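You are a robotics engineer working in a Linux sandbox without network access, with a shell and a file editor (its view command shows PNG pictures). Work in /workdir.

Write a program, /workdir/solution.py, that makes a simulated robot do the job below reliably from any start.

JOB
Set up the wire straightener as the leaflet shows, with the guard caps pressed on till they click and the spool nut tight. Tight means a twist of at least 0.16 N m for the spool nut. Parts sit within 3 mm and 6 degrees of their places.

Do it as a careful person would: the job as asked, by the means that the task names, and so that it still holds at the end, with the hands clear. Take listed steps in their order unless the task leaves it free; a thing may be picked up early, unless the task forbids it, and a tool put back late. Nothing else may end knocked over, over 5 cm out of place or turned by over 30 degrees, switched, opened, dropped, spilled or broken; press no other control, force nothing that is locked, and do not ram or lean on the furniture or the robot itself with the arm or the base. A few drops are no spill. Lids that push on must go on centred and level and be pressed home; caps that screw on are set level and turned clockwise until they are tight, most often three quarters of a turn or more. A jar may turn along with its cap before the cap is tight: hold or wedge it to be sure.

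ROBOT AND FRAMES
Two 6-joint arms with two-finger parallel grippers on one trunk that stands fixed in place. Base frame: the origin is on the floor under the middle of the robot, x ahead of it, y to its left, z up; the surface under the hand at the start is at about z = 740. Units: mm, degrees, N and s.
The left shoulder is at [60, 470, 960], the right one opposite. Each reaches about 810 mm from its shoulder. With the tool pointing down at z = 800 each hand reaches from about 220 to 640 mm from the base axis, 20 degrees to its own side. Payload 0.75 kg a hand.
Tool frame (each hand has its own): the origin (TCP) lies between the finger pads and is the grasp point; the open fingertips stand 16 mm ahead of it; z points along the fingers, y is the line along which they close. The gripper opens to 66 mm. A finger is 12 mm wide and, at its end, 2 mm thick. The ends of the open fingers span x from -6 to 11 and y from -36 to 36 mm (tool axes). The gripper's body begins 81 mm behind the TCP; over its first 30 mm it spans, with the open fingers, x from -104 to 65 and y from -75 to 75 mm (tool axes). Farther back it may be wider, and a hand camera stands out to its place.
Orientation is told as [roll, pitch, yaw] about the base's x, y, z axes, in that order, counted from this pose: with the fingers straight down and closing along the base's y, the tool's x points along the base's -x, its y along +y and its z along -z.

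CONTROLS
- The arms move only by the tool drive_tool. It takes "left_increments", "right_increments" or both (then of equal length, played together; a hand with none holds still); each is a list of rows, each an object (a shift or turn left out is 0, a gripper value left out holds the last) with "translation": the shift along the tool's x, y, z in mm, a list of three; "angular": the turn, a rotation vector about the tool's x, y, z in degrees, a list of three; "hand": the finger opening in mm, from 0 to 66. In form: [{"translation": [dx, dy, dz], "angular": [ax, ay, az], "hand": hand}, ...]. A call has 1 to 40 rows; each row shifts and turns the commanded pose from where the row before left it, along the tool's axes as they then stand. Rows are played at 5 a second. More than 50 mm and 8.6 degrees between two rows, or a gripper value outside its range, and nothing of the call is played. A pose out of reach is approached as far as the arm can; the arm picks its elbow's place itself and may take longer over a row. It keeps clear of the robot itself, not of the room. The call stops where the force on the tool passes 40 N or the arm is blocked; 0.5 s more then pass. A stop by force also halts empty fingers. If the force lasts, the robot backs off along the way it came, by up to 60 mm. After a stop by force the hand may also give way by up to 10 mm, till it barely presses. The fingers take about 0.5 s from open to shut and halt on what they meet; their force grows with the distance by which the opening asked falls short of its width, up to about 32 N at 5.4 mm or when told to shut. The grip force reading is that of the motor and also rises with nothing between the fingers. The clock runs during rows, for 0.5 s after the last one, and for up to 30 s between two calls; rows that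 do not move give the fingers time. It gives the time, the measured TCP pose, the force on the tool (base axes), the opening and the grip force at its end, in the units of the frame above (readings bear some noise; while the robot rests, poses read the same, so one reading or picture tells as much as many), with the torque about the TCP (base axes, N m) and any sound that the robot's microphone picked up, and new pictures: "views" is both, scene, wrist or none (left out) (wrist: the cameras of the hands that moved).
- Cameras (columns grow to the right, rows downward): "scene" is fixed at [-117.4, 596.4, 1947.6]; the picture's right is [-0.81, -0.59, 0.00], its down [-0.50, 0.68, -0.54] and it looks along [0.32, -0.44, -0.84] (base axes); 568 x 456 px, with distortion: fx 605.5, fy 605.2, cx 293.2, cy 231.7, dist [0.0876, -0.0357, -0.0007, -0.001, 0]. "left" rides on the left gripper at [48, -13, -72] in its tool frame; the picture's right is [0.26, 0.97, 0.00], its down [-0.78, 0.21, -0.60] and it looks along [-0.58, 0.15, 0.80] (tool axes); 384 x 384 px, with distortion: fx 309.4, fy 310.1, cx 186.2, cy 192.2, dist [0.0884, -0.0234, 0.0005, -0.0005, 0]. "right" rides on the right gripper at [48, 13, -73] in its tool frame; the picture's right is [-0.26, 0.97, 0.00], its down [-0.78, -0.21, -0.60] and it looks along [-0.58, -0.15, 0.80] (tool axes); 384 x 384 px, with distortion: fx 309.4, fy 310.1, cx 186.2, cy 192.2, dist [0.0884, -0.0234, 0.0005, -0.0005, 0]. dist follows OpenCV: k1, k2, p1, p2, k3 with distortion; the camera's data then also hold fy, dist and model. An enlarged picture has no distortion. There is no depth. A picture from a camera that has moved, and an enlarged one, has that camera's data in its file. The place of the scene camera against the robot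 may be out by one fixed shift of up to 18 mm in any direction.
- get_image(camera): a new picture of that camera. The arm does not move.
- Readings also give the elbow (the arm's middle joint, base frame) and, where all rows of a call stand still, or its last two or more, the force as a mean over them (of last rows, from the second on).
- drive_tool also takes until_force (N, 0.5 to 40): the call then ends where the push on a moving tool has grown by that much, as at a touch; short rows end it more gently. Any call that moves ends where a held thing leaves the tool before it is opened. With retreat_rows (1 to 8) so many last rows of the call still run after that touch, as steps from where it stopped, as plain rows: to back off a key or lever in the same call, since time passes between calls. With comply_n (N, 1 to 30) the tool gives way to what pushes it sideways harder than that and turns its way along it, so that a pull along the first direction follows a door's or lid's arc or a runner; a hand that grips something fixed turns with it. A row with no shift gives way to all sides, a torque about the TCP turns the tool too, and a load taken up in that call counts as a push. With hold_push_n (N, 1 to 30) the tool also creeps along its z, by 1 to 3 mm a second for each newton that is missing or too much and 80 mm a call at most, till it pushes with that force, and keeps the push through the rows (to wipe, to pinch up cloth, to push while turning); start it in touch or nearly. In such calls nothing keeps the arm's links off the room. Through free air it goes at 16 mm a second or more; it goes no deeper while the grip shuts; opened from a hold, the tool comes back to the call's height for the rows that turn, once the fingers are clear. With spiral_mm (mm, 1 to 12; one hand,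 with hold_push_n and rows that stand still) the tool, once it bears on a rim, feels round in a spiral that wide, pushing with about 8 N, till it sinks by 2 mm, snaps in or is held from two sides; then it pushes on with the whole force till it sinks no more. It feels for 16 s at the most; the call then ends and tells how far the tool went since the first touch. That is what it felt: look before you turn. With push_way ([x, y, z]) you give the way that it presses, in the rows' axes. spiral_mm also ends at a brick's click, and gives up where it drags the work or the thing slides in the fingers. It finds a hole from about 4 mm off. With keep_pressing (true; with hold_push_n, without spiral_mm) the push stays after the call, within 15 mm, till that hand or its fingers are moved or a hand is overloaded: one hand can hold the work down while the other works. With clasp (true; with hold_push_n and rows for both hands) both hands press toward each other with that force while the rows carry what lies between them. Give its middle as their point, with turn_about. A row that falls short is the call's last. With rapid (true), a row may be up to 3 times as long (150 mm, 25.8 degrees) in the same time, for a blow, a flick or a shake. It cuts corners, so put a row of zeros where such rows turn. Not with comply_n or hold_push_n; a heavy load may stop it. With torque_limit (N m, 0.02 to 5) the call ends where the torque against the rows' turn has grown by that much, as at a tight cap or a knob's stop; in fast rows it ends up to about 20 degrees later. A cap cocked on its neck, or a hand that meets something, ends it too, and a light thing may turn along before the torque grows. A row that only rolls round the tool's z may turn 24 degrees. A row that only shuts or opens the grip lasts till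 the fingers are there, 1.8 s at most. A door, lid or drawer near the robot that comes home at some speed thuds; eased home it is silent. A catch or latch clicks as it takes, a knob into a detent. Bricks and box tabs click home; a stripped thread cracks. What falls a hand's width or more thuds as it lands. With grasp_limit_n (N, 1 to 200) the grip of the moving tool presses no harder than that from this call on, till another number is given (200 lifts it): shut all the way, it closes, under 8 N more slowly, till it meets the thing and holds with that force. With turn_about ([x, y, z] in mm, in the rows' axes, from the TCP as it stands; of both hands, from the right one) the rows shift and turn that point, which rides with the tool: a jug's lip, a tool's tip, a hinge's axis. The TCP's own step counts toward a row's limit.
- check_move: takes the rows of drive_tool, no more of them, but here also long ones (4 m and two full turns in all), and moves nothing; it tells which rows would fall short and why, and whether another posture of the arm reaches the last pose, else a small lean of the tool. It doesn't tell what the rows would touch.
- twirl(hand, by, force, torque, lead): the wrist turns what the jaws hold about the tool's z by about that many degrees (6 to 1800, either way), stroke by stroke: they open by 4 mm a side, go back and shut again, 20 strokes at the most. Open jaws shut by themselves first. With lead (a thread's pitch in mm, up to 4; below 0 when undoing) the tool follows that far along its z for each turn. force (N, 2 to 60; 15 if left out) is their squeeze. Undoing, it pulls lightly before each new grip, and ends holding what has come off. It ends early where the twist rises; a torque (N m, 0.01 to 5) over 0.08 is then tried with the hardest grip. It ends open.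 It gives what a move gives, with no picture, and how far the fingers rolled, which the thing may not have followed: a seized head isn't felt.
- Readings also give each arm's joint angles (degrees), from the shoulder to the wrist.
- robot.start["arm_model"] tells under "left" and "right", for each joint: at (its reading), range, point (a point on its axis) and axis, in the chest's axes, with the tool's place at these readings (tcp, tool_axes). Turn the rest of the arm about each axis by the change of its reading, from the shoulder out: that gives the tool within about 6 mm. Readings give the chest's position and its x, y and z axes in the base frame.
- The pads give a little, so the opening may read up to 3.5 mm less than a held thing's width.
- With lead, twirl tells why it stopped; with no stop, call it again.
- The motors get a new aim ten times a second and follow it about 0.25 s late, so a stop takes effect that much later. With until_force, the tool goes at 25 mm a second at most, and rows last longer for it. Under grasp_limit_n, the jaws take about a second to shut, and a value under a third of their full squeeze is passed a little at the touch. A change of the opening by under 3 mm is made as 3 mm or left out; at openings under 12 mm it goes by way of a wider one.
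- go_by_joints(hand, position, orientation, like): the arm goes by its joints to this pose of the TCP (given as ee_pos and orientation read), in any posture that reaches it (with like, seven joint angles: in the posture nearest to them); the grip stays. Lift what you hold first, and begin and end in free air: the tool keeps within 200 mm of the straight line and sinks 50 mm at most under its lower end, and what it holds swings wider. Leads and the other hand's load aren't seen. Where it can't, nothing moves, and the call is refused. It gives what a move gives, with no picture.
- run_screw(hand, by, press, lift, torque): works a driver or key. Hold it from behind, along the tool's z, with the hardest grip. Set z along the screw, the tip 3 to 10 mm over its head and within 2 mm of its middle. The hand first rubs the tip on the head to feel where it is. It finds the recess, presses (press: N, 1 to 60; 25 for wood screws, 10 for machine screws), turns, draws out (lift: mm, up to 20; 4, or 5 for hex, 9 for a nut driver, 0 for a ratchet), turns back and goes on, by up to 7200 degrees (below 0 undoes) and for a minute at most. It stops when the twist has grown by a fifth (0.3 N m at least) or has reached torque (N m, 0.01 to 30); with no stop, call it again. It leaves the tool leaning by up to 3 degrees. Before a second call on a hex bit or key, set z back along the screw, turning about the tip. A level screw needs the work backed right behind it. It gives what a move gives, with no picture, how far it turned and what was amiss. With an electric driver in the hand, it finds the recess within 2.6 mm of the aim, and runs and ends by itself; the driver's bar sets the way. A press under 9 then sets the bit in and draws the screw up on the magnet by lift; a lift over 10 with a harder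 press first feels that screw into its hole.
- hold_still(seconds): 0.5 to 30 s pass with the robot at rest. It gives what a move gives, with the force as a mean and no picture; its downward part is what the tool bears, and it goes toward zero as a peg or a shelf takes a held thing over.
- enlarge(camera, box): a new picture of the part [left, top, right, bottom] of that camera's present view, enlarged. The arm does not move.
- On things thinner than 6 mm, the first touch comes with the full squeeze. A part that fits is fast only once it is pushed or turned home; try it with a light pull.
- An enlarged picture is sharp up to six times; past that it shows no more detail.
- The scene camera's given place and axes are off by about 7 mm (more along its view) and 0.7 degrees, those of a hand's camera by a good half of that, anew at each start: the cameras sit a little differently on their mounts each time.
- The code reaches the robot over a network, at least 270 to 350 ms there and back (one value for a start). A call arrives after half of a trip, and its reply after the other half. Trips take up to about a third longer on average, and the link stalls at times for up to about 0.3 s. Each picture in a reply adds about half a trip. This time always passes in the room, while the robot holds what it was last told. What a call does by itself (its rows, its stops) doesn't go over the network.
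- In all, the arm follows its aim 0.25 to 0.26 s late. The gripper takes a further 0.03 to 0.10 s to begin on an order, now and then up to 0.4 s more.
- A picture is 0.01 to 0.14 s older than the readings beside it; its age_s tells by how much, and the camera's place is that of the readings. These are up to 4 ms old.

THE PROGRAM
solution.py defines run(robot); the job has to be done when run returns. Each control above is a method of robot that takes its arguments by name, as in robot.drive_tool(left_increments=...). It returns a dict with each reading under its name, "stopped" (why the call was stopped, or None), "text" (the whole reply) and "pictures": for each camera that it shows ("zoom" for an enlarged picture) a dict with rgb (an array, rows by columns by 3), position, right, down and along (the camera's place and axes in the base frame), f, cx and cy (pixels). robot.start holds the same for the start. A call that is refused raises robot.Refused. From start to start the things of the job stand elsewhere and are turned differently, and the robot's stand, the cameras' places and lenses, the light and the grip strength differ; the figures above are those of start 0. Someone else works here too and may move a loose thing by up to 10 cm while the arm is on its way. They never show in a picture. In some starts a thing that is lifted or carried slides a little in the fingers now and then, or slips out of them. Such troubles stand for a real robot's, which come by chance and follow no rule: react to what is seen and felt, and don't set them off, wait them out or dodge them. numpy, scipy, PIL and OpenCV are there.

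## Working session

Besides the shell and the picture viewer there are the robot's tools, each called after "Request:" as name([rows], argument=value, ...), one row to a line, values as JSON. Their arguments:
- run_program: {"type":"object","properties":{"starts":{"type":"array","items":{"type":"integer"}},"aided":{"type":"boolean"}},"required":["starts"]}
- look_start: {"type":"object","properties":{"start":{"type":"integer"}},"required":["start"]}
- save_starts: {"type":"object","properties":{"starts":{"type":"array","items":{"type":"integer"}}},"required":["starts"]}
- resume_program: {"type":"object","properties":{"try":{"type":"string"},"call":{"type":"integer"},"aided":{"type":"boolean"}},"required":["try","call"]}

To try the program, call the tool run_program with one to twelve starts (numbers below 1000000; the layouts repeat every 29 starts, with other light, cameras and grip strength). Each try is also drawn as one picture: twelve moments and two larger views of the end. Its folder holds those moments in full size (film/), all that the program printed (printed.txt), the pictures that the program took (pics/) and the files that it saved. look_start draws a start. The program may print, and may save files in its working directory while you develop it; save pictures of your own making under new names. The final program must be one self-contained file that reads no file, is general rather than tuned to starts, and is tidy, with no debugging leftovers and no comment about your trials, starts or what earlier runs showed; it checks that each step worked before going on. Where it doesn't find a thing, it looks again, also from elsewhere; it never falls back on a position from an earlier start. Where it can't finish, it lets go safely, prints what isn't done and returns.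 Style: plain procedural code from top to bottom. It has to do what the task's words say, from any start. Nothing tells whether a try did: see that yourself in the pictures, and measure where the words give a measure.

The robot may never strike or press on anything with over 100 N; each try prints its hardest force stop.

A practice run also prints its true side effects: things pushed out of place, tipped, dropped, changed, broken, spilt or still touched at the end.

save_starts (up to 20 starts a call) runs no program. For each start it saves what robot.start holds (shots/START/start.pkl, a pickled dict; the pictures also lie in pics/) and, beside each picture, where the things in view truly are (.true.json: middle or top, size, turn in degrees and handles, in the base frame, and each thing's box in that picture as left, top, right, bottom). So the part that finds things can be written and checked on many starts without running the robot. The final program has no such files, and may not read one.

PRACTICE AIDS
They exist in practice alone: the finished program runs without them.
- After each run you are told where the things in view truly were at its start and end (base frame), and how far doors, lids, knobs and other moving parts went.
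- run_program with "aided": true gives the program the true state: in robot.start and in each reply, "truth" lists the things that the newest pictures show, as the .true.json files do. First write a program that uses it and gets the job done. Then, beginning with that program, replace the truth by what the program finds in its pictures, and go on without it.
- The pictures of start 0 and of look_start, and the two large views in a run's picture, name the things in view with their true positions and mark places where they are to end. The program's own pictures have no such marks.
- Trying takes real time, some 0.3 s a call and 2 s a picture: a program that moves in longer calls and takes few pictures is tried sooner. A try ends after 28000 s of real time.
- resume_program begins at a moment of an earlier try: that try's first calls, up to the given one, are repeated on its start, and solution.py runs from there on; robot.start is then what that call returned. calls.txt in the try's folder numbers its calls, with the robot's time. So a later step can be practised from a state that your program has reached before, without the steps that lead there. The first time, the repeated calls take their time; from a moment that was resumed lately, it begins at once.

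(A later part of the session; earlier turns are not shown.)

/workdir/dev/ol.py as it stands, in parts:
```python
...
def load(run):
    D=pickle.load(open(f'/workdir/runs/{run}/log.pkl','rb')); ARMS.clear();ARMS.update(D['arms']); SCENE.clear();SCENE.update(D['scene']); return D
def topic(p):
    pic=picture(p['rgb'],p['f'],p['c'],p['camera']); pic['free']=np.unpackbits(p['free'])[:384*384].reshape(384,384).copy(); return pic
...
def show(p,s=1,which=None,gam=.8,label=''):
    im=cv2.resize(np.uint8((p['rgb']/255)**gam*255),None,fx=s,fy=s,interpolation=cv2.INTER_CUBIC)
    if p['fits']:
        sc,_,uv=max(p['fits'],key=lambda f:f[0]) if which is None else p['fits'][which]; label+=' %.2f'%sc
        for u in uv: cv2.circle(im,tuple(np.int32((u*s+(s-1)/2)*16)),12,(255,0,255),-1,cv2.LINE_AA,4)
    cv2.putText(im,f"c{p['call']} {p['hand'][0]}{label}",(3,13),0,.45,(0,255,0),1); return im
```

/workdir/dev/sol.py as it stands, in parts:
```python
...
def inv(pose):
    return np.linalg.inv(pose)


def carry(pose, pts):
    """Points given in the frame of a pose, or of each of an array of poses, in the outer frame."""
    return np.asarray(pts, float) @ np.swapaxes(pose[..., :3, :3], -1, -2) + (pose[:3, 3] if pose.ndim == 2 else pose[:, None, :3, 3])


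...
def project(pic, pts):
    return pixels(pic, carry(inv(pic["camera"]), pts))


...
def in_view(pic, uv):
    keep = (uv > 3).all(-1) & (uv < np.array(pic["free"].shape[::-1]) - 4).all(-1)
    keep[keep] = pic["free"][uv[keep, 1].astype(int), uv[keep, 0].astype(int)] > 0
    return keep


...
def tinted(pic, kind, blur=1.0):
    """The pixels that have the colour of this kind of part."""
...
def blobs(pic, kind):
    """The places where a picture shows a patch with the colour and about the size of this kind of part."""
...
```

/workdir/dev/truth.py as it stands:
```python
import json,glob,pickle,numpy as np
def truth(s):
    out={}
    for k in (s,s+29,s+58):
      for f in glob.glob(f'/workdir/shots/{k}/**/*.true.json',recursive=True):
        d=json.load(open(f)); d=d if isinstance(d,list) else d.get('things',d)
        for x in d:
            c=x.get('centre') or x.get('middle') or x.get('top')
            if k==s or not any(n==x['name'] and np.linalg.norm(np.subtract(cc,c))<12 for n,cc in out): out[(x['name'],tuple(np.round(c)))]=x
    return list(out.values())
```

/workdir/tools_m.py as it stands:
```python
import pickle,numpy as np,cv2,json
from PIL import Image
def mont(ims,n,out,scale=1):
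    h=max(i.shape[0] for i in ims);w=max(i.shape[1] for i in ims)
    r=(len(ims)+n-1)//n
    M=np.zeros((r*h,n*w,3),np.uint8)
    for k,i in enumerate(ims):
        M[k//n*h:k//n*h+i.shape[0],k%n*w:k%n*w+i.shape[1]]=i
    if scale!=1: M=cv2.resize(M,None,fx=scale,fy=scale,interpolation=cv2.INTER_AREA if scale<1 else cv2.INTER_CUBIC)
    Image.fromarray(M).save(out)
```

Request:
run_program(starts=[93,94,100,90,114,105,107,113,115,133,120,106])

```text
start 93: the program ran to its end; ended at 1188 s after 601 calls; force stops 0; side effects: none; picture: runs/020_start93/film.png
truly, at the start (base frame, mm): straightener base middle [504.0, 0.0, 779.0], turned -112.0 degrees; brake ring middle [518.0, 360.0, 754.0], turned -49.0 degrees; wire spool middle [600.0, 447.0, 762.0], turned 13.0 degrees; brass roller middle [538.0, -247.0, 758.0], turned 25.0 degrees; nylon roller middle [550.0, -453.0, 749.0], turned 6.0 degrees; brass roller middle [560.0, -337.0, 758.0], turned -22.0 degrees; nylon roller middle [479.0, -239.0, 758.0], turned 37.0 degrees; brass roller middle [689.0, -460.0, 750.0], turned -174.0 degrees; roller guard middle [675.0, -320.0, 764.0], turned -90.0 degrees; wire guide middle [520.0, 290.0, 773.0], turned -90.0 degrees; wire guide middle [520.0, 225.0, 773.0], turned -90.0 degrees; spool nut middle [685.0, 438.0, 752.0], turned 17.0 degrees; guard cap middle [647.0, 216.0, 757.0], turned 16.0 degrees; guard cap middle [462.0, 293.0, 748.0], turned -32.0 degrees; spool board middle [595.0, 310.0, 751.0], turned -90.0 degrees; roller board middle [595.0, -320.0, 750.0], turned -90.0 degrees
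truly, at the end (base frame, mm): straightener base middle [504.0, 0.0, 779.0], turned -112.0 degrees; brake ring middle [551.0, 116.0, 764.0], turned -66.0 degrees; wire spool middle [551.0, 116.0, 786.0], turned -74.0 degrees; roller guard middle [493.0, -29.0, 794.0], turned -112.0 degrees; wire guide middle [451.0, -132.0, 769.0], turned -112.0 degrees; wire guide middle [532.0, 67.0, 769.0], turned -112.0 degrees; spool nut middle [551.0, 116.0, 812.0], turned -118.0 degrees; guard cap middle [449.0, -89.0, 806.0], turned -14.0 degrees; guard cap middle [536.0, 31.0, 806.0], turned -61.0 degrees; spool board middle [594.0, 310.0, 751.0], turned -90.0 degrees; roller board middle [595.0, -320.0, 750.0], turned -90.0 degrees
The wire straightener is set up.

start 94: the program ran to its end; ended at 422 s after 239 calls; force stops 1, the hardest at 40 N; side effects: none; picture: runs/020_start94/film.png
truly, at the start (base frame, mm): straightener base middle [501.0, 3.0, 779.0], turned -85.0 degrees; brake ring middle [612.0, 206.0, 752.0], turned -134.0 degrees; wire spool middle [552.0, 334.0, 766.0], turned 161.0 degrees; brass roller middle [500.0, -219.0, 758.0], turned 74.0 degrees; nylon roller middle [456.0, -359.0, 758.0], turned 4.0 degrees; brass roller middle [493.0, -282.0, 758.0], turned -153.0 degrees; nylon roller middle [459.0, -417.0, 758.0], turned 105.0 degrees; brass roller middle [510.0, -454.0, 749.0], turned 140.0 degrees; roller guard middle [575.0, -320.0, 764.0], turned -90.0 degrees; wire guide middle [419.0, 303.0, 773.0], turned -94.0 degrees; wire guide middle [414.0, 238.0, 773.0], turned -94.0 degrees; spool nut middle [390.0, 444.0, 757.0], turned 81.0 degrees; guard cap middle [448.0, 218.0, 757.0], turned -21.0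 degrees; guard cap middle [530.0, 279.0, 757.0], turned -173.0 degrees; roller board middle [495.0, -320.0, 750.0], turned -90.0 degrees; spool board middle [495.0, 318.0, 751.0], turned -94.0 degrees
truly, at the end (base frame, mm): straightener base middle [501.0, 3.0, 779.0], turned -85.0 degrees; brake ring middle [612.0, 207.0, 752.0], turned -134.0 degrees; wire spool middle [552.0, 334.0, 766.0], turned 161.0 degrees; brass roller middle [500.0, -219.0, 758.0], turned 74.0 degrees; nylon roller middle [456.0, -359.0, 758.0], turned 4.0 degrees; brass roller middle [493.0, -282.0, 758.0], turned -153.0 degrees; nylon roller middle [459.0, -417.0, 758.0], turned 105.0 degrees; brass roller middle [510.0, -454.0, 749.0], turned 140.0 degrees; roller guard middle [575.0, -320.0, 764.0], turned -90.0 degrees; wire guide middle [356.0, 25.0, 744.0], turned -62.0 degrees; wire guide middle [514.0, -140.0, 769.0], turned -85.0 degrees; spool nut middle [389.0, 444.0, 757.0], turned 81.0 degrees; guard cap middle [447.0, 218.0, 757.0], turned -21.0 degrees; guard cap middle [530.0, 280.0, 757.0], turned -173.0 degrees; spool board middle [495.0, 318.0, 751.0], turned -94.0 degrees; roller board middle [495.0, -320.0, 750.0], turned -90.0 degrees
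Not done: guide not fitted, brass roller not fitted, brass roller not fitted, brass roller not fitted, nylon roller not fitted, nylon roller not fitted, guard not fitted, cap not fitted, cap not fitted, ring not fitted, spool not fitted, nut not fitted, spool nut not tight.

start 100: the program ran to its end; ended at 1023 s after 525 calls; force stops 0; side effects: none; picture: runs/020_start100/film.png
truly, at the start (base frame, mm): straightener base middle [495.0, 7.0, 779.0], turned -87.0 degrees; brake ring middle [481.0, 387.0, 754.0], turned -148.0 degrees; wire spool middle [587.0, 385.0, 766.0], turned -71.0 degrees; brass roller middle [458.0, -318.0, 758.0], turned -79.0 degrees; nylon roller middle [402.0, -233.0, 758.0], turned -145.0 degrees; brass roller middle [481.0, -195.0, 749.0], turned -40.0 degrees; nylon roller middle [469.0, -389.0, 758.0], turned -100.0 degrees; brass roller middle [629.0, -185.0, 749.0], turned -121.0 degrees; roller guard middle [556.0, -352.0, 764.0], turned -96.0 degrees; wire guide middle [427.0, 296.0, 773.0], turned -91.0 degrees; wire guide middle [426.0, 231.0, 773.0], turned -91.0 degrees; spool nut middle [361.0, 417.0, 748.0], turned -140.0 degrees; guard cap middle [466.0, 286.0, 757.0], turned 168.0 degrees; guard cap middle [396.0, 303.0, 757.0], turned -90.0 degrees; roller board middle [477.0, -344.0, 750.0], turned -96.0 degrees; spool board middle [503.0, 314.0, 751.0], turned -91.0 degrees
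truly, at the end (base frame, mm): straightener base middle [494.0, 7.0, 779.0], turned -86.0 degrees; wire spool middle [485.0, 132.0, 786.0], turned -158.0 degrees; roller guard middle [496.0, -25.0, 794.0], turned 94.0 degrees; wire guide middle [503.0, -135.0, 769.0], turned -86.0 degrees; wire guide middle [489.0, 79.0, 769.0], turned -86.0 degrees; spool nut middle [486.0, 132.0, 812.0], turned -175.0 degrees; guard cap middle [509.0, 49.0, 806.0], turned 154.0 degrees; guard cap middle [483.0, -97.0, 806.0], turned 171.0 degrees; roller board middle [477.0, -344.0, 750.0], turned -96.0 degrees; spool board middle [502.0, 315.0, 751.0], turned -91.0 degrees
The wire straightener is set up.

start 90: the program ran to its end; ended at 1142 s after 572 calls; force stops 0; side effects: none; picture: runs/020_start90/film.png
truly, at the start (base frame, mm): straightener base middle [575.0, 15.0, 779.0], turned -44.0 degrees; brake ring middle [460.0, 416.0, 750.0], turned -162.0 degrees; wire spool middle [731.0, 408.0, 763.0], turned 14.0 degrees; brass roller middle [568.0, -234.0, 758.0], turned -42.0 degrees; nylon roller middle [490.0, -249.0, 758.0], turned -102.0 degrees; brass roller middle [546.0, -278.0, 758.0], turned -125.0 degrees; nylon roller middle [519.0, -421.0, 758.0], turned -171.0 degrees; brass roller middle [605.0, -385.0, 758.0], turned 43.0 degrees; roller guard middle [670.0, -358.0, 764.0], turned -98.0 degrees; wire guide middle [520.0, 290.0, 773.0], turned -90.0 degrees; wire guide middle [520.0, 225.0, 773.0], turned -90.0 degrees; spool nut middle [463.0, 263.0, 749.0], turned -1.0 degrees; guard cap middle [562.0, 259.0, 757.0], turned 19.0 degrees; guard cap middle [646.0, 357.0, 757.0], turned 80.0 degrees; spool board middle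 [595.0, 310.0, 751.0], turned -90.0 degrees; roller board middle [591.0, -347.0, 750.0], turned -98.0 degrees
truly, at the end (base frame, mm): straightener base middle [514.0, -29.0, 779.0], turned -72.0 degrees; brake ring middle [477.0, 90.0, 764.0], turned -88.0 degrees; wire spool middle [477.0, 90.0, 786.0], turned -20.0 degrees; roller guard middle [524.0, -60.0, 794.0], turned -72.0 degrees; wire guide middle [557.0, -165.0, 769.0], turned -72.0 degrees; wire guide middle [493.0, 40.0, 769.0], turned -73.0 degrees; spool nut middle [477.0, 90.0, 812.0], turned -49.0 degrees; guard cap middle [520.0, 14.0, 806.0], turned -6.0 degrees; guard cap middle [529.0, -134.0, 806.0], turned 21.0 degrees; spool board middle [595.0, 311.0, 751.0], turned -90.0 degrees; roller board middle [591.0, -347.0, 750.0], turned -98.0 degrees
The wire straightener is set up.

start 114: the program ran to its end; ended at 1147 s after 562 calls; force stops 0; side effects: none; picture: runs/020_start114/film.png
truly, at the start (base frame, mm): straightener base middle [477.0, 19.0, 779.0], turned -164.0 degrees; brake ring middle [378.0, 367.0, 754.0], turned 123.0 degrees; wire spool middle [584.0, 402.0, 766.0], turned 34.0 degrees; brass roller middle [482.0, -284.0, 758.0], turned 174.0 degrees; nylon roller middle [597.0, -187.0, 749.0], turned 88.0 degrees; brass roller middle [475.0, -320.0, 758.0], turned -90.0 degrees; nylon roller middle [468.0, -453.0, 749.0], turned 153.0 degrees; brass roller middle [425.0, -385.0, 758.0], turned -81.0 degrees; roller guard middle [575.0, -320.0, 764.0], turned -90.0 degrees; wire guide middle [420.0, 290.0, 773.0], turned -90.0 degrees; wire guide middle [420.0, 225.0, 773.0], turned -90.0 degrees; spool nut middle [583.0, 280.0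, 757.0], turned 50.0 degrees; guard cap middle [503.0, 461.0, 748.0], turned 122.0 degrees; guard cap middle [542.0, 181.0, 748.0], turned -87.0 degrees; roller board middle [495.0, -320.0, 750.0], turned -90.0 degrees
truly, at the end (base frame, mm): straightener base middle [461.0, 50.0, 779.0], turned -151.0 degrees; brake ring middle [570.0, 111.0, 764.0], turned -70.0 degrees; wire spool middle [570.0, 111.0, 786.0], turned 27.0 degrees; brass roller middle [401.0, 3.0, 781.0], turned -175.0 degrees; nylon roller middle [447.0, 54.0, 781.0], turned 45.0 degrees; brass roller middle [439.0, 25.0, 781.0], turned -85.0 degrees; nylon roller middle [409.0, 32.0, 781.0], turned -91.0 degrees; roller guard middle [434.0, 35.0, 794.0], turned -151.0 degrees; wire guide middle [524.0, 85.0, 769.0], turned -150.0 degrees; wire guide middle [337.0, -21.0, 769.0], turned -151.0 degrees; spool nut middle [570.0, 111.0, 812.0], turned 84.0 degrees; guard cap middle [362.0, 14.0, 806.0], turned -57.0 degrees; roller board middle [495.0, -320.0, 750.0], turned -90.0 degrees; spool board middle [495.0, 312.0, 751.0], turned -90.0 degrees
The wire straightener is set up.

start 105: the program ran to its end; ended at 1220 s after 632 calls; force stops 0; side effects: none; picture: runs/020_start105/film.png
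truly, at the start (base frame, mm): straightener base middle [412.0, -105.0, 779.0], turned -150.0 degrees; brake ring middle [434.0, 353.0, 754.0], turned -78.0 degrees; wire spool middle [518.0, 328.0, 766.0], turned -115.0 degrees; brass roller middle [420.0, -308.0, 758.0], turned -12.0 degrees; nylon roller middle [409.0, -408.0, 758.0], turned -35.0 degrees; brass roller middle [448.0, -355.0, 758.0], turned 163.0 degrees; nylon roller middle [460.0, -447.0, 758.0], turned -155.0 degrees; brass roller middle [367.0, -381.0, 758.0], turned -170.0 degrees; roller guard middle [528.0, -373.0, 764.0], turned -90.0 degrees; wire guide middle [377.0, 265.0, 773.0], turned -105.0 degrees; wire guide middle [360.0, 203.0, 773.0], turned -105.0 degrees; spool nut middle [480.0, 123.0, 751.0], turned 150.0 degrees; guard cap middle [324.0, 229.0, 757.0], turned 138.0 degrees; guard cap middle [410.0, 229.0, 757.0], turned -99.0 degrees; spool board middle [455.0, 265.0, 751.0], turned -105.0 degrees; roller board middle [448.0, -373.0, 750.0], turned -90.0 degrees
truly, at the end (base frame, mm): straightener base middle [411.0, -105.0, 779.0], turned -150.0 degrees; brake ring middle [519.0, -42.0, 764.0], turned 57.0 degrees; wire spool middle [519.0, -42.0, 786.0], turned -37.0 degrees; roller guard middle [383.0, -121.0, 794.0], turned -150.0 degrees; wire guide middle [473.0, -69.0, 769.0], turned 30.0 degrees; wire guide middle [288.0, -177.0, 769.0], turned 30.0 degrees; spool nut middle [519.0, -42.0, 812.0], turned -162.0 degrees; guard cap middle [312.0, -142.0, 806.0], turned 98.0 degrees; guard cap middle [455.0, -100.0, 806.0], turned -142.0 degrees; roller board middle [448.0, -373.0, 750.0], turned -90.0 degrees; spool board middle [455.0, 265.0, 751.0],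 turned -105.0 degrees
The wire straightener is set up.

start 107: the program ran to its end; ended at 1502 s after 736 calls; force stops 2, the hardest at 46 N; side effects: none; picture: runs/020_start107/film.png
truly, at the start (base frame, mm): straightener base middle [486.0, -12.0, 779.0], turned -78.0 degrees; brake ring middle [489.0, 431.0, 754.0], turned 138.0 degrees; wire spool middle [367.0, 420.0, 763.0], turned 46.0 degrees; brass roller middle [427.0, -225.0, 758.0], turned -77.0 degrees; nylon roller middle [399.0, -452.0, 749.0], turned 92.0 degrees; brass roller middle [493.0, -208.0, 758.0], turned 3.0 degrees; nylon roller middle [364.0, -297.0, 753.0], turned 21.0 degrees; brass roller middle [379.0, -212.0, 758.0], turned -118.0 degrees; roller guard middle [575.0, -320.0, 764.0], turned -90.0 degrees; wire guide middle [417.0, 294.0, 773.0], turned -94.0 degrees; wire guide middle [412.0, 229.0, 773.0], turned -94.0 degrees; spool nut middle [513.0, 270.0, 757.0], turned 72.0 degrees; guard cap middle [597.0, 386.0, 757.0], turned -123.0 degrees; guard cap middle [542.0, 439.0, 749.0], turned 11.0 degrees; spool board middle [493.0, 309.0, 751.0], turned -94.0 degrees; roller board middle [495.0, -320.0, 750.0], turned -90.0 degrees
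truly, at the end (base frame, mm): straightener base middle [485.0, -12.0, 779.0], turned -77.0 degrees; brake ring middle [458.0, 110.0, 764.0], turned 35.0 degrees; wire spool middle [458.0, 110.0, 786.0], turned 2.0 degrees; brass roller middle [492.0, 2.0, 781.0], turned -15.0 degrees; roller guard middle [491.0, -44.0, 794.0], turned 103.0 degrees; wire guide middle [516.0, -151.0, 769.0], turned -77.0 degrees; wire guide middle [469.0, 58.0, 769.0], turned -77.0 degrees; spool nut middle [457.0, 110.0, 812.0], turned 72.0 degrees; guard cap middle [494.0, 31.0, 806.0], turned -146.0 degrees; guard cap middle [490.0, -117.0, 806.0], turned -79.0 degrees; roller board middle [495.0, -320.0, 750.0], turned -90.0 degrees; spool board middle [491.0, 309.0, 751.0], turned -95.0 degrees
The wire straightener is set up.

start 113: the program ran to its end; ended at 526 s after 298 calls; force stops 0; side effects: none; picture: runs/020_start113/film.png
truly, at the start (base frame, mm): straightener base middle [364.0, -7.0, 779.0], turned 94.0 degrees; brake ring middle [513.0, 444.0, 750.0], turned -78.0 degrees; wire spool middle [439.0, 354.0, 766.0], turned 33.0 degrees; brass roller middle [385.0, -180.0, 750.0], turned 6.0 degrees; nylon roller middle [303.0, -386.0, 750.0], turned -97.0 degrees; brass roller middle [454.0, -237.0, 758.0], turned 162.0 degrees; nylon roller middle [458.0, -458.0, 750.0], turned 4.0 degrees; brass roller middle [383.0, -438.0, 758.0], turned -46.0 degrees; roller guard middle [525.0, -320.0, 764.0], turned -90.0 degrees; wire guide middle [370.0, 290.0, 773.0], turned -90.0 degrees; wire guide middle [370.0, 225.0, 773.0], turned -90.0 degrees; spool nut middle [542.0, 240.0, 757.0], turned 169.0 degrees; guard cap middle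 [403.0, 234.0, 757.0], turned -111.0 degrees; guard cap middle [315.0, 251.0, 748.0], turned -122.0 degrees; roller board middle [445.0, -320.0, 750.0], turned -90.0 degrees; spool board middle [445.0, 310.0, 751.0], turned -90.0 degrees
truly, at the end (base frame, mm): straightener base middle [364.0, -7.0, 779.0], turned 94.0 degrees; brake ring middle [513.0, 444.0, 750.0], turned -78.0 degrees; wire spool middle [439.0, 354.0, 766.0], turned 33.0 degrees; brass roller middle [385.0, -180.0, 750.0], turned 6.0 degrees; nylon roller middle [303.0, -386.0, 750.0], turned -97.0 degrees; nylon roller middle [458.0, -458.0, 750.0], turned 4.0 degrees; roller guard middle [525.0, -320.0, 764.0], turned -90.0 degrees; wire guide middle [369.0, -79.0, 769.0], turned -86.0 degrees; wire guide middle [354.0, 136.0, 769.0], turned -86.0 degrees; spool nut middle [542.0, 240.0, 757.0], turned 169.0 degrees; guard cap middle [403.0, 234.0, 757.0], turned -111.0 degrees; guard cap middle [315.0, 251.0, 748.0], turned -122.0 degrees; roller board middle [445.0, -320.0, 750.0], turned -90.0 degrees; spool board middle [445.0, 310.0, 751.0], turned -90.0 degrees
Not done: brass roller not fitted, nylon roller not fitted, nylon roller not fitted, guard not fitted, cap not fitted, cap not fitted, ring not fitted, spool not fitted, nut not fitted, spool nut not tight.

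start 115: the program ran to its end; ended at 1031 s after 500 calls; force stops 0; side effects: none; picture: runs/020_start115/film.png
truly, at the start (base frame, mm): straightener base middle [437.0, -64.0, 779.0], turned -94.0 degrees; brake ring middle [507.0, 134.0, 753.0], turned 176.0 degrees; wire spool middle [464.0, 349.0, 766.0], turned 67.0 degrees; brass roller middle [438.0, -267.0, 758.0], turned -139.0 degrees; nylon roller middle [348.0, -327.0, 758.0], turned -132.0 degrees; brass roller middle [405.0, -378.0, 758.0], turned 17.0 degrees; nylon roller middle [344.0, -369.0, 758.0], turned 94.0 degrees; brass roller middle [313.0, -266.0, 749.0], turned 96.0 degrees; roller guard middle [525.0, -370.0, 764.0], turned -90.0 degrees; wire guide middle [370.0, 232.0, 773.0], turned -88.0 degrees; wire guide middle [372.0, 167.0, 773.0], turned -88.0 degrees; spool nut middle [349.0, 367.0, 757.0], turned -11.0 degrees; guard cap middle [357.0, 298.0, 757.0], turned -31.0 degrees; guard cap middle [548.0, 253.0, 757.0], turned -11.0 degrees; spool board middle [444.0, 254.0, 751.0], turned -88.0 degrees; roller board middle [445.0, -370.0, 750.0], turned -90.0 degrees
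truly, at the end (base frame, mm): straightener base middle [437.0, -64.0, 779.0], turned -94.0 degrees; brake ring middle [446.0, 61.0, 764.0], turned -167.0 degrees; wire spool middle [446.0, 60.0, 786.0], turned 20.0 degrees; roller guard middle [435.0, -96.0, 794.0], turned -94.0 degrees; wire guide middle [426.0, -207.0, 769.0], turned -94.0 degrees; wire guide middle [442.0, 7.0, 769.0], turned -94.0 degrees; spool nut middle [446.0, 60.0, 812.0], turned -40.0 degrees; guard cap middle [458.0, -26.0, 806.0], turned 115.0 degrees; guard cap middle [411.0, -167.0, 806.0], turned -58.0 degrees; roller board middle [445.0, -370.0, 750.0], turned -90.0 degrees; spool board middle [444.0, 255.0, 751.0], turned -88.0 degrees
The wire straightener is set up.

start 133: the program ran to its end; ended at 720 s after 351 calls; force stops 8, the hardest at 40 N; side effects: none; picture: runs/020_start133/film.png
truly, at the start (base frame, mm): straightener base middle [550.0, -26.0, 779.0], turned 11.0 degrees; brake ring middle [709.0, 429.0, 752.0], turned 123.0 degrees; wire spool middle [580.0, 259.0, 766.0], turned 20.0 degrees; brass roller middle [534.0, -213.0, 758.0], turned -59.0 degrees; nylon roller middle [674.0, -201.0, 758.0], turned -3.0 degrees; brass roller middle [597.0, -176.0, 750.0], turned 9.0 degrees; nylon roller middle [460.0, -439.0, 749.0], turned -158.0 degrees; brass roller middle [503.0, -402.0, 758.0], turned 89.0 degrees; roller guard middle [675.0, -320.0, 764.0], turned -90.0 degrees; wire guide middle [515.0, 289.0, 773.0], turned -87.0 degrees; wire guide middle [519.0, 225.0, 773.0], turned -87.0 degrees; spool nut middle [492.0, 178.0, 751.0], turned 168.0 degrees; guard cap middle [477.0, 459.0, 748.0], turned -153.0 degrees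; guard cap middle [601.0, 464.0, 748.0], turned 15.0 degrees; spool board middle [589.0, 313.0, 751.0], turned -87.0 degrees; roller board middle [595.0, -320.0, 750.0], turned -90.0 degrees
truly, at the end (base frame, mm): straightener base middle [518.0, -45.0, 779.0], turned 27.0 degrees; brake ring middle [709.0, 429.0, 752.0], turned 123.0 degrees; wire spool middle [580.0, 259.0, 766.0], turned 20.0 degrees; brass roller middle [534.0, -213.0, 758.0], turned -59.0 degrees; nylon roller middle [674.0, -201.0, 758.0], turned -3.0 degrees; brass roller middle [597.0, -176.0, 750.0], turned 9.0 degrees; nylon roller middle [460.0, -439.0, 749.0], turned -158.0 degrees; brass roller middle [503.0, -402.0, 758.0], turned 89.0 degrees; roller guard middle [675.0, -320.0, 764.0], turned -90.0 degrees; wire guide middle [515.0, 289.0, 773.0], turned -87.0 degrees; wire guide middle [519.0, 225.0, 773.0], turned -87.0 degrees; spool nut middle [492.0, 178.0, 751.0], turned 168.0 degrees; guard cap middle [477.0, 459.0, 748.0], turned -153.0 degrees; guard cap middle [601.0, 464.0, 748.0], turned 15.0 degrees; spool board middle [589.0, 313.0, 751.0], turned -87.0 degrees; roller board middle [595.0, -320.0, 750.0], turned -90.0 degrees
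Not done: guide not fitted, guide not fitted, brass roller not fitted, brass roller not fitted, brass roller not fitted, nylon roller not fitted, nylon roller not fitted, guard not fitted, cap not fitted, cap not fitted, ring not fitted, spool not fitted, nut not fitted, spool nut not tight.

start 120: the program ran to its end; ended at 1270 s after 620 calls; force stops 0; side effects: none; picture: runs/020_start120/film.png
truly, at the start (base frame, mm): straightener base middle [562.0, -17.0, 779.0], turned -53.0 degrees; brake ring middle [593.0, 223.0, 754.0], turned 4.0 degrees; wire spool middle [649.0, 368.0, 766.0], turned -84.0 degrees; brass roller middle [569.0, -201.0, 758.0], turned -85.0 degrees; nylon roller middle [545.0, -407.0, 758.0], turned 115.0 degrees; brass roller middle [550.0, -335.0, 758.0], turned 142.0 degrees; nylon roller middle [525.0, -452.0, 749.0], turned 122.0 degrees; brass roller middle [654.0, -434.0, 758.0], turned 28.0 degrees; roller guard middle [656.0, -315.0, 764.0], turned -91.0 degrees; wire guide middle [506.0, 288.0, 773.0], turned -79.0 degrees; wire guide middle [518.0, 224.0, 773.0], turned -79.0 degrees; spool nut middle [690.0, 442.0, 751.0], turned 35.0 degrees; guard cap middle [688.0, 313.0, 757.0], turned -177.0 degrees; guard cap middle [476.0, 419.0, 757.0], turned -173.0 degrees; spool board middle [576.0, 322.0, 751.0], turned -79.0 degrees; roller board middle [576.0, -313.0, 750.0], turned -91.0 degrees
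truly, at the end (base frame, mm): straightener base middle [497.0, -49.0, 779.0], turned -30.0 degrees; brake ring middle [389.0, 14.0, 764.0], turned -39.0 degrees; wire spool middle [389.0, 14.0, 786.0], turned -129.0 degrees; brass roller middle [568.0, -77.0, 781.0], turned 118.0 degrees; brass roller middle [492.0, -34.0, 781.0], turned 115.0 degrees; roller guard middle [525.0, -66.0, 794.0], turned 150.0 degrees; wire guide middle [621.0, -120.0, 769.0], turned -30.0 degrees; wire guide middle [435.0, -12.0, 769.0], turned -30.0 degrees; spool nut middle [389.0, 14.0, 812.0], turned 157.0 degrees; guard cap middle [471.0, -13.0, 806.0], turned 142.0 degrees; guard cap middle [578.0, -116.0, 806.0], turned 37.0 degrees; spool board middle [575.0, 322.0, 751.0], turned -79.0 degrees; roller board middle [576.0, -313.0, 750.0], turned -91.0 degrees
The wire straightener is set up.

start 106: the program ran to its end; ended at 1189 s after 583 calls; force stops 0; side effects: none; picture: runs/020_start106/film.png
truly, at the start (base frame, mm): straightener base middle [463.0, -83.0, 779.0], turned -13.0 degrees; brake ring middle [543.0, 174.0, 754.0], turned -89.0 degrees; wire spool middle [561.0, 384.0, 766.0], turned 101.0 degrees; brass roller middle [427.0, -275.0, 758.0], turned 24.0 degrees; nylon roller middle [352.0, -413.0, 750.0], turned 84.0 degrees; brass roller middle [504.0, -381.0, 758.0], turned -69.0 degrees; nylon roller middle [454.0, -457.0, 758.0], turned 138.0 degrees; brass roller middle [394.0, -363.0, 758.0], turned 172.0 degrees; roller guard middle [575.0, -370.0, 764.0], turned -90.0 degrees; wire guide middle [390.0, 257.0, 773.0], turned -90.0 degrees; wire guide middle [390.0, 192.0, 773.0], turned -90.0 degrees; spool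 nut middle [582.0, 257.0, 757.0], turned 147.0 degrees; guard cap middle [492.0, 395.0, 757.0], turned -47.0 degrees; guard cap middle [363.0, 286.0, 757.0], turned -22.0 degrees; roller board middle [495.0, -370.0, 750.0], turned -90.0 degrees; spool board middle [465.0, 277.0, 751.0], turned -90.0 degrees
truly, at the end (base frame, mm): straightener base middle [462.0, -82.0, 779.0], turned -14.0 degrees; brake ring middle [341.0, -53.0, 764.0], turned -131.0 degrees; wire spool middle [341.0, -52.0, 786.0], turned 48.0 degrees; roller guard middle [493.0, -90.0, 794.0], turned 166.0 degrees; wire guide middle [601.0, -116.0, 769.0], turned 166.0 degrees; wire guide middle [392.0, -65.0, 769.0], turned 167.0 degrees; spool nut middle [341.0, -53.0, 812.0], turned 90.0 degrees; guard cap middle [428.0, -55.0, 806.0], turned -85.0 degrees; guard cap middle [559.0, -124.0, 806.0], turned -82.0 degrees; spool board middle [464.0, 277.0, 751.0], turned -90.0 degrees; roller board middle [495.0, -370.0, 750.0], turned -90.0 degrees
The wire straightener is set up.
```

```bash
cd /workdir; awk '/===== guide/,0' runs/020_start94/trace.txt | cut -c1-150 | grep -av ' feel \| base ' | head -70; echo; awk '/===== brass/,0' runs/020_start113/trace.txt | cut -c1-150 | tail -42
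```

```text
[90 160] ===== guide [142.8   0.    0. ]
[92 167] examine 47 guide 0.85 [-0.6 -0.6  0.1] 1 gap 2.0
[92 167] plan left 19.2 tilt 7 > 6 lift 0 [342.   0. 751.]
[94 173] take [-1.1  0.8 -0.3] [95 174] width -1.0
[98 180] held 48 0.83 [ 0.1 -0.1  0.1] [ 0.6 -0.4 -0. ]
[100 183] set down [-0.1  0.1 -0.1]
[105 196] examine 49 guide 0.26 [-1.1  5.9 -6.2] 1 gap -6.4
[108 206] examine 50 guide 1.00 [-0.8 -0.6 -0.5] 1 gap 1.6
[108 206] plan left 20.8 tilt 1 > 0 lift 0 [342.   0. 751.]
[111 212] take [ 0.8 -0.4  0.1] [112 213] width -1.0
[115 220] held 51 0.92 [ 0.4 -0.  -0.6] [ 0.2 -0.6  0.3]
[117 224] set down [-0.4 -0.8  0. ]
[122 236] examine 52 guide 0.90 [-0.5 -0.7 -1.5] 0 gap -1.5
[122 236] plan right 5.9 tilt 6 > 6 lift 0 seat
[125 241] take [ 0.6 -1.1 -0.4] [126 242] width -0.9
[129 250] held 53 0.65 [-0.6 -0.2 -0.3] [ 0.8 -0.6  0.5]
[132 253] ready [-0.5 -0.  -1. ]
[134 256] down [0.4 0.6 1.3] [-0.5  0.8  5. ]
[140 262] placed 56 0.85 [ 0.   0.2 -0.5  0.2  0.1 -0.3]
[140 262] ===== guide [-72.   0.   0.]
[160 296] scan 66 guide guide [348.  55. 777.] 1 0.24
[165 306] scan 69 guide guide [354.  23. 731.] 92 0.49
[170 312] scan 72 guide guide [351.  16. 745.] 92 0.44
[177 324] scan 76 guide guide [341.  -7. 780.] 1 0.56
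[206 368] scan 91 guide guide [332.  73. 789.] 1 0.11
[211 377] scan 94 guide guide [343.  -8. 785.] 1 0.34
[216 385] scan 97 guide guide [332.  -4. 778.] 2 0.35
[223 395] scan 101 guide guide [325. -29. 778.] 1 0.38
[228 405] STOPPED drive_tool stopped in row 9 (right hand): the force on the tool passed its limit at 40 N (the reading
[237 416] FAILED
[239 421] END ['guide not fitted', 'brass roller not fitted', 'brass roller not fitted', 'brass roller not fitted', 'nylon roller not fitted', 'nylon 
[239 421] real 621

[136 242] ===== brass roller [-12.   10.5  21.8]
[139 250] examine 56 brass roller 1.23 [-0.8  1.5  0.9] 0 gap -1.0
[139 250] plan right 6.0 tilt 0 > 0 lift 0 seat
[144 258] take [-1.1  1.5 -0.5] [145 260] width -1.9
[147 265] STOPPED drive_tool stopped in row 10 (right hand): the held thing left the tool; the commanded pose is now th
[151 270] base 57 0.95 475 [-0.5 -2.   0.7 -0.2  0.1 -0.2]
[153 276] examine 58 brass roller 1.24 [-0.9  1.1  2.3] 0 gap -1.1
[153 276] plan right 6.5 tilt 0 > 0 lift 0 seat
[158 285] take [ 0.6 -1.1  0.7] [159 286] width -1.1
[162 291] held 59 0.89 [0.4 0.  1. ] [-0.1 -0.2  0. ]
[163 291] base 60 0.89 193 [ 0.1  1.   0.3  0.1 -0.2  0.2]
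[164 294] ready [-0.6  0.3 -0.5]
[165 295] feel 0 [-0.4  0.  -4.6] [-6.2 -9.4  2.9]
[166 296] down [0.4 0.  5.7] [0.4 1.5 3.9]
[167 298] down [0.3 0.1 0.2] [0.7 2.6 4.7]
[171 302] base 61 0.94 321 [ 0.2 -0.3 -0.6 -0.   0.1 -0.1]
[173 304] placed 62 0.88 [-0.2 -0.2 -0.6 -0.1  0.3 -0. ]
[173 304] ===== brass roller [32.  10.5 21.8]
[176 308] scan 64 brass roller brass roller [ 453. -288.  757.] 90 1.29
[178 323] examine 65 brass roller 1.25 [-0.8 -0.5  2. ] 90 gap -1.1
[178 323] plan right 18.3 tilt 37 > 54 lift 8 seat
[180 335] take [-0.2  0.  -0.3] [181 337] width -1.5
[184 346] held 66 0.93 [-0.   0.1  0.3] [-0. -0.  0.]
[185 346] base 67 0.70 88 [-0.2  0.6 -0.  -0.2  0.4 -0.3]
[187 350] ready [0.2 0.5 0.2]
[188 351] feel 0 [-0.4  0.4 -4.3] [-3.4 -2.8  4.1]
[189 352] down [0.3 0.9 1.1] [-3.5 -2.4  3.1]
[193 358] base 68 0.84 67 [ 0.6 -0.1 -0.2  0.  -0.2  0. ]
[195 359] placed 69 0.95 [ 0.4  0.1 -0.3  0.1 -0.   0. ]
[195 359] ===== brass roller [76.  10.5 21.8]
[219 400] scan 81 brass roller brass roller [327.  28. 769.] 90 0.37
[222 406] scan 83 brass roller brass roller [369.  40. 773.] 91 0.47
[254 459] STOPPED drive_tool stopped in row 6 (right hand): the arm was blocked (upper arm on something outside); the c
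[262 472] STOPPED drive_tool stopped in row 10 (right hand): the arm was blocked (upper arm on something outside); the 
[294 520] SHORT w 11 (row 11: the arm would meet the robot's body; short by 17.0 mm and 1.0 degrees)
[296 521] FAILED
[298 526] END ['brass roller not fitted', 'nylon roller not fitted', 'nylon roller not fitted', 'guard not fitted', 'cap not fitted', 'cap not fitted'
[298 526] real 732
```

```bash
cd /workdir && cat > tmp/t26.py <<'E'
from ol import *
D=load('020_start94'); out=[show(D['pics'][i],1,label=' #%d'%i) for i in (49,69,72,76)]
D=load('020_start113'); c=np.array([389,-180,750.]); n=0
for i,p in enumerate(D['pics']):
    if p['f']>330: continue
    pic=topic(p); uv=project(pic,c)
    if (uv>10).all() and (uv<374).all() and carry(inv(pic['camera']),c)[2]>50 and in_view(pic,uv[None])[0] and 19<i:
        B=[(np.round(b['place']),b['whole']) for b in blobs(pic,'brass roller') if np.linalg.norm(b['place']-c)<60]
        print(i,p['hand'],np.round(uv),round(carry(inv(pic['camera']),c)[2]),B)
        if n<4 and (i<50 or i>69):
            im=show(dict(p,fits=[]),1,label=' #%d'%i); m=tinted(pic,'brass roller'); im[(m>0)&(cv2.erode(m,np.ones((3,3)))==0)]=(0,255,0); cv2.circle(im,tuple(np.int32(uv)),25,(255,0,255),1); out.append(im); n+=1
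mont(out,4,'tmp/a.png')
E
./py tmp/t26.py; grep -a 'scan' runs/020_start113/trace.txt | head -30 | cut -c1-100
```

```text
43 right [219. 147.] 337 []
44 right [112. 220.] 369 []
45 right [58. 80.] 312 []
49 left [170. 192.] 210 []
63 right [371.  59.] 257 [(array([ 386., -183.,  757.]), np.False_)]
70 right [360.  60.] 259 [(array([ 388., -177.,  757.]), np.False_)]
74 right [167.  95.] 271 []
75 right [257. 238.] 379 []
87 left [ 69. 313.] 466 []
97 right [165. 104.] 270 []
98 right [203. 157.] 364 []
101 right [291. 121.] 364 [(array([ 386., -176.,  757.]), np.False_)]
108 left [ 92. 240.] 557 []
[51 105] scan 21 spool spool [439. 357. 764.] 0 1.23
[52 105] scan 22 ring ring [514. 447. 748.] 17 1.09
[53 105] scan 23 cap cap [314. 254. 743.] 1 1.03
[58 115] scan 26 spool spool [527. 238. 760.] 90 0.37
[59 115] scan 27 guide guide [371. 293. 778.] 1 1.26
[60 115] scan 28 nut nut [543. 243. 755.] 1 1.15
[63 123] scan 30 guide guide [371. 226. 779.] 1 1.25
[64 123] scan 31 cap cap [316. 254. 744.] 0 1.17
[65 123] scan 32 cap cap [405. 236. 754.] 1 0.99
[73 139] scan 36 guard guard [ 525. -321.  762.] 0 1.34
[74 139] scan 37 brass roller brass roller [ 383. -439.  756.] 0 1.26
[75 139] scan 38 nylon roller nylon roller [ 302. -387.  749.] 90 1.25
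[76 139] scan 39 nylon roller nylon roller [ 458. -460.  748.] 91 1.21
[81 151] scan 42 brass roller brass roller [ 455. -238.  755.] 0 1.16
[176 308] scan 64 brass roller brass roller [ 453. -288.  757.] 90 1.29
[219 400] scan 81 brass roller brass roller [327.  28. 769.] 90 0.37
[222 406] scan 83 brass roller brass roller [369.  40. 773.] 91 0.47
```

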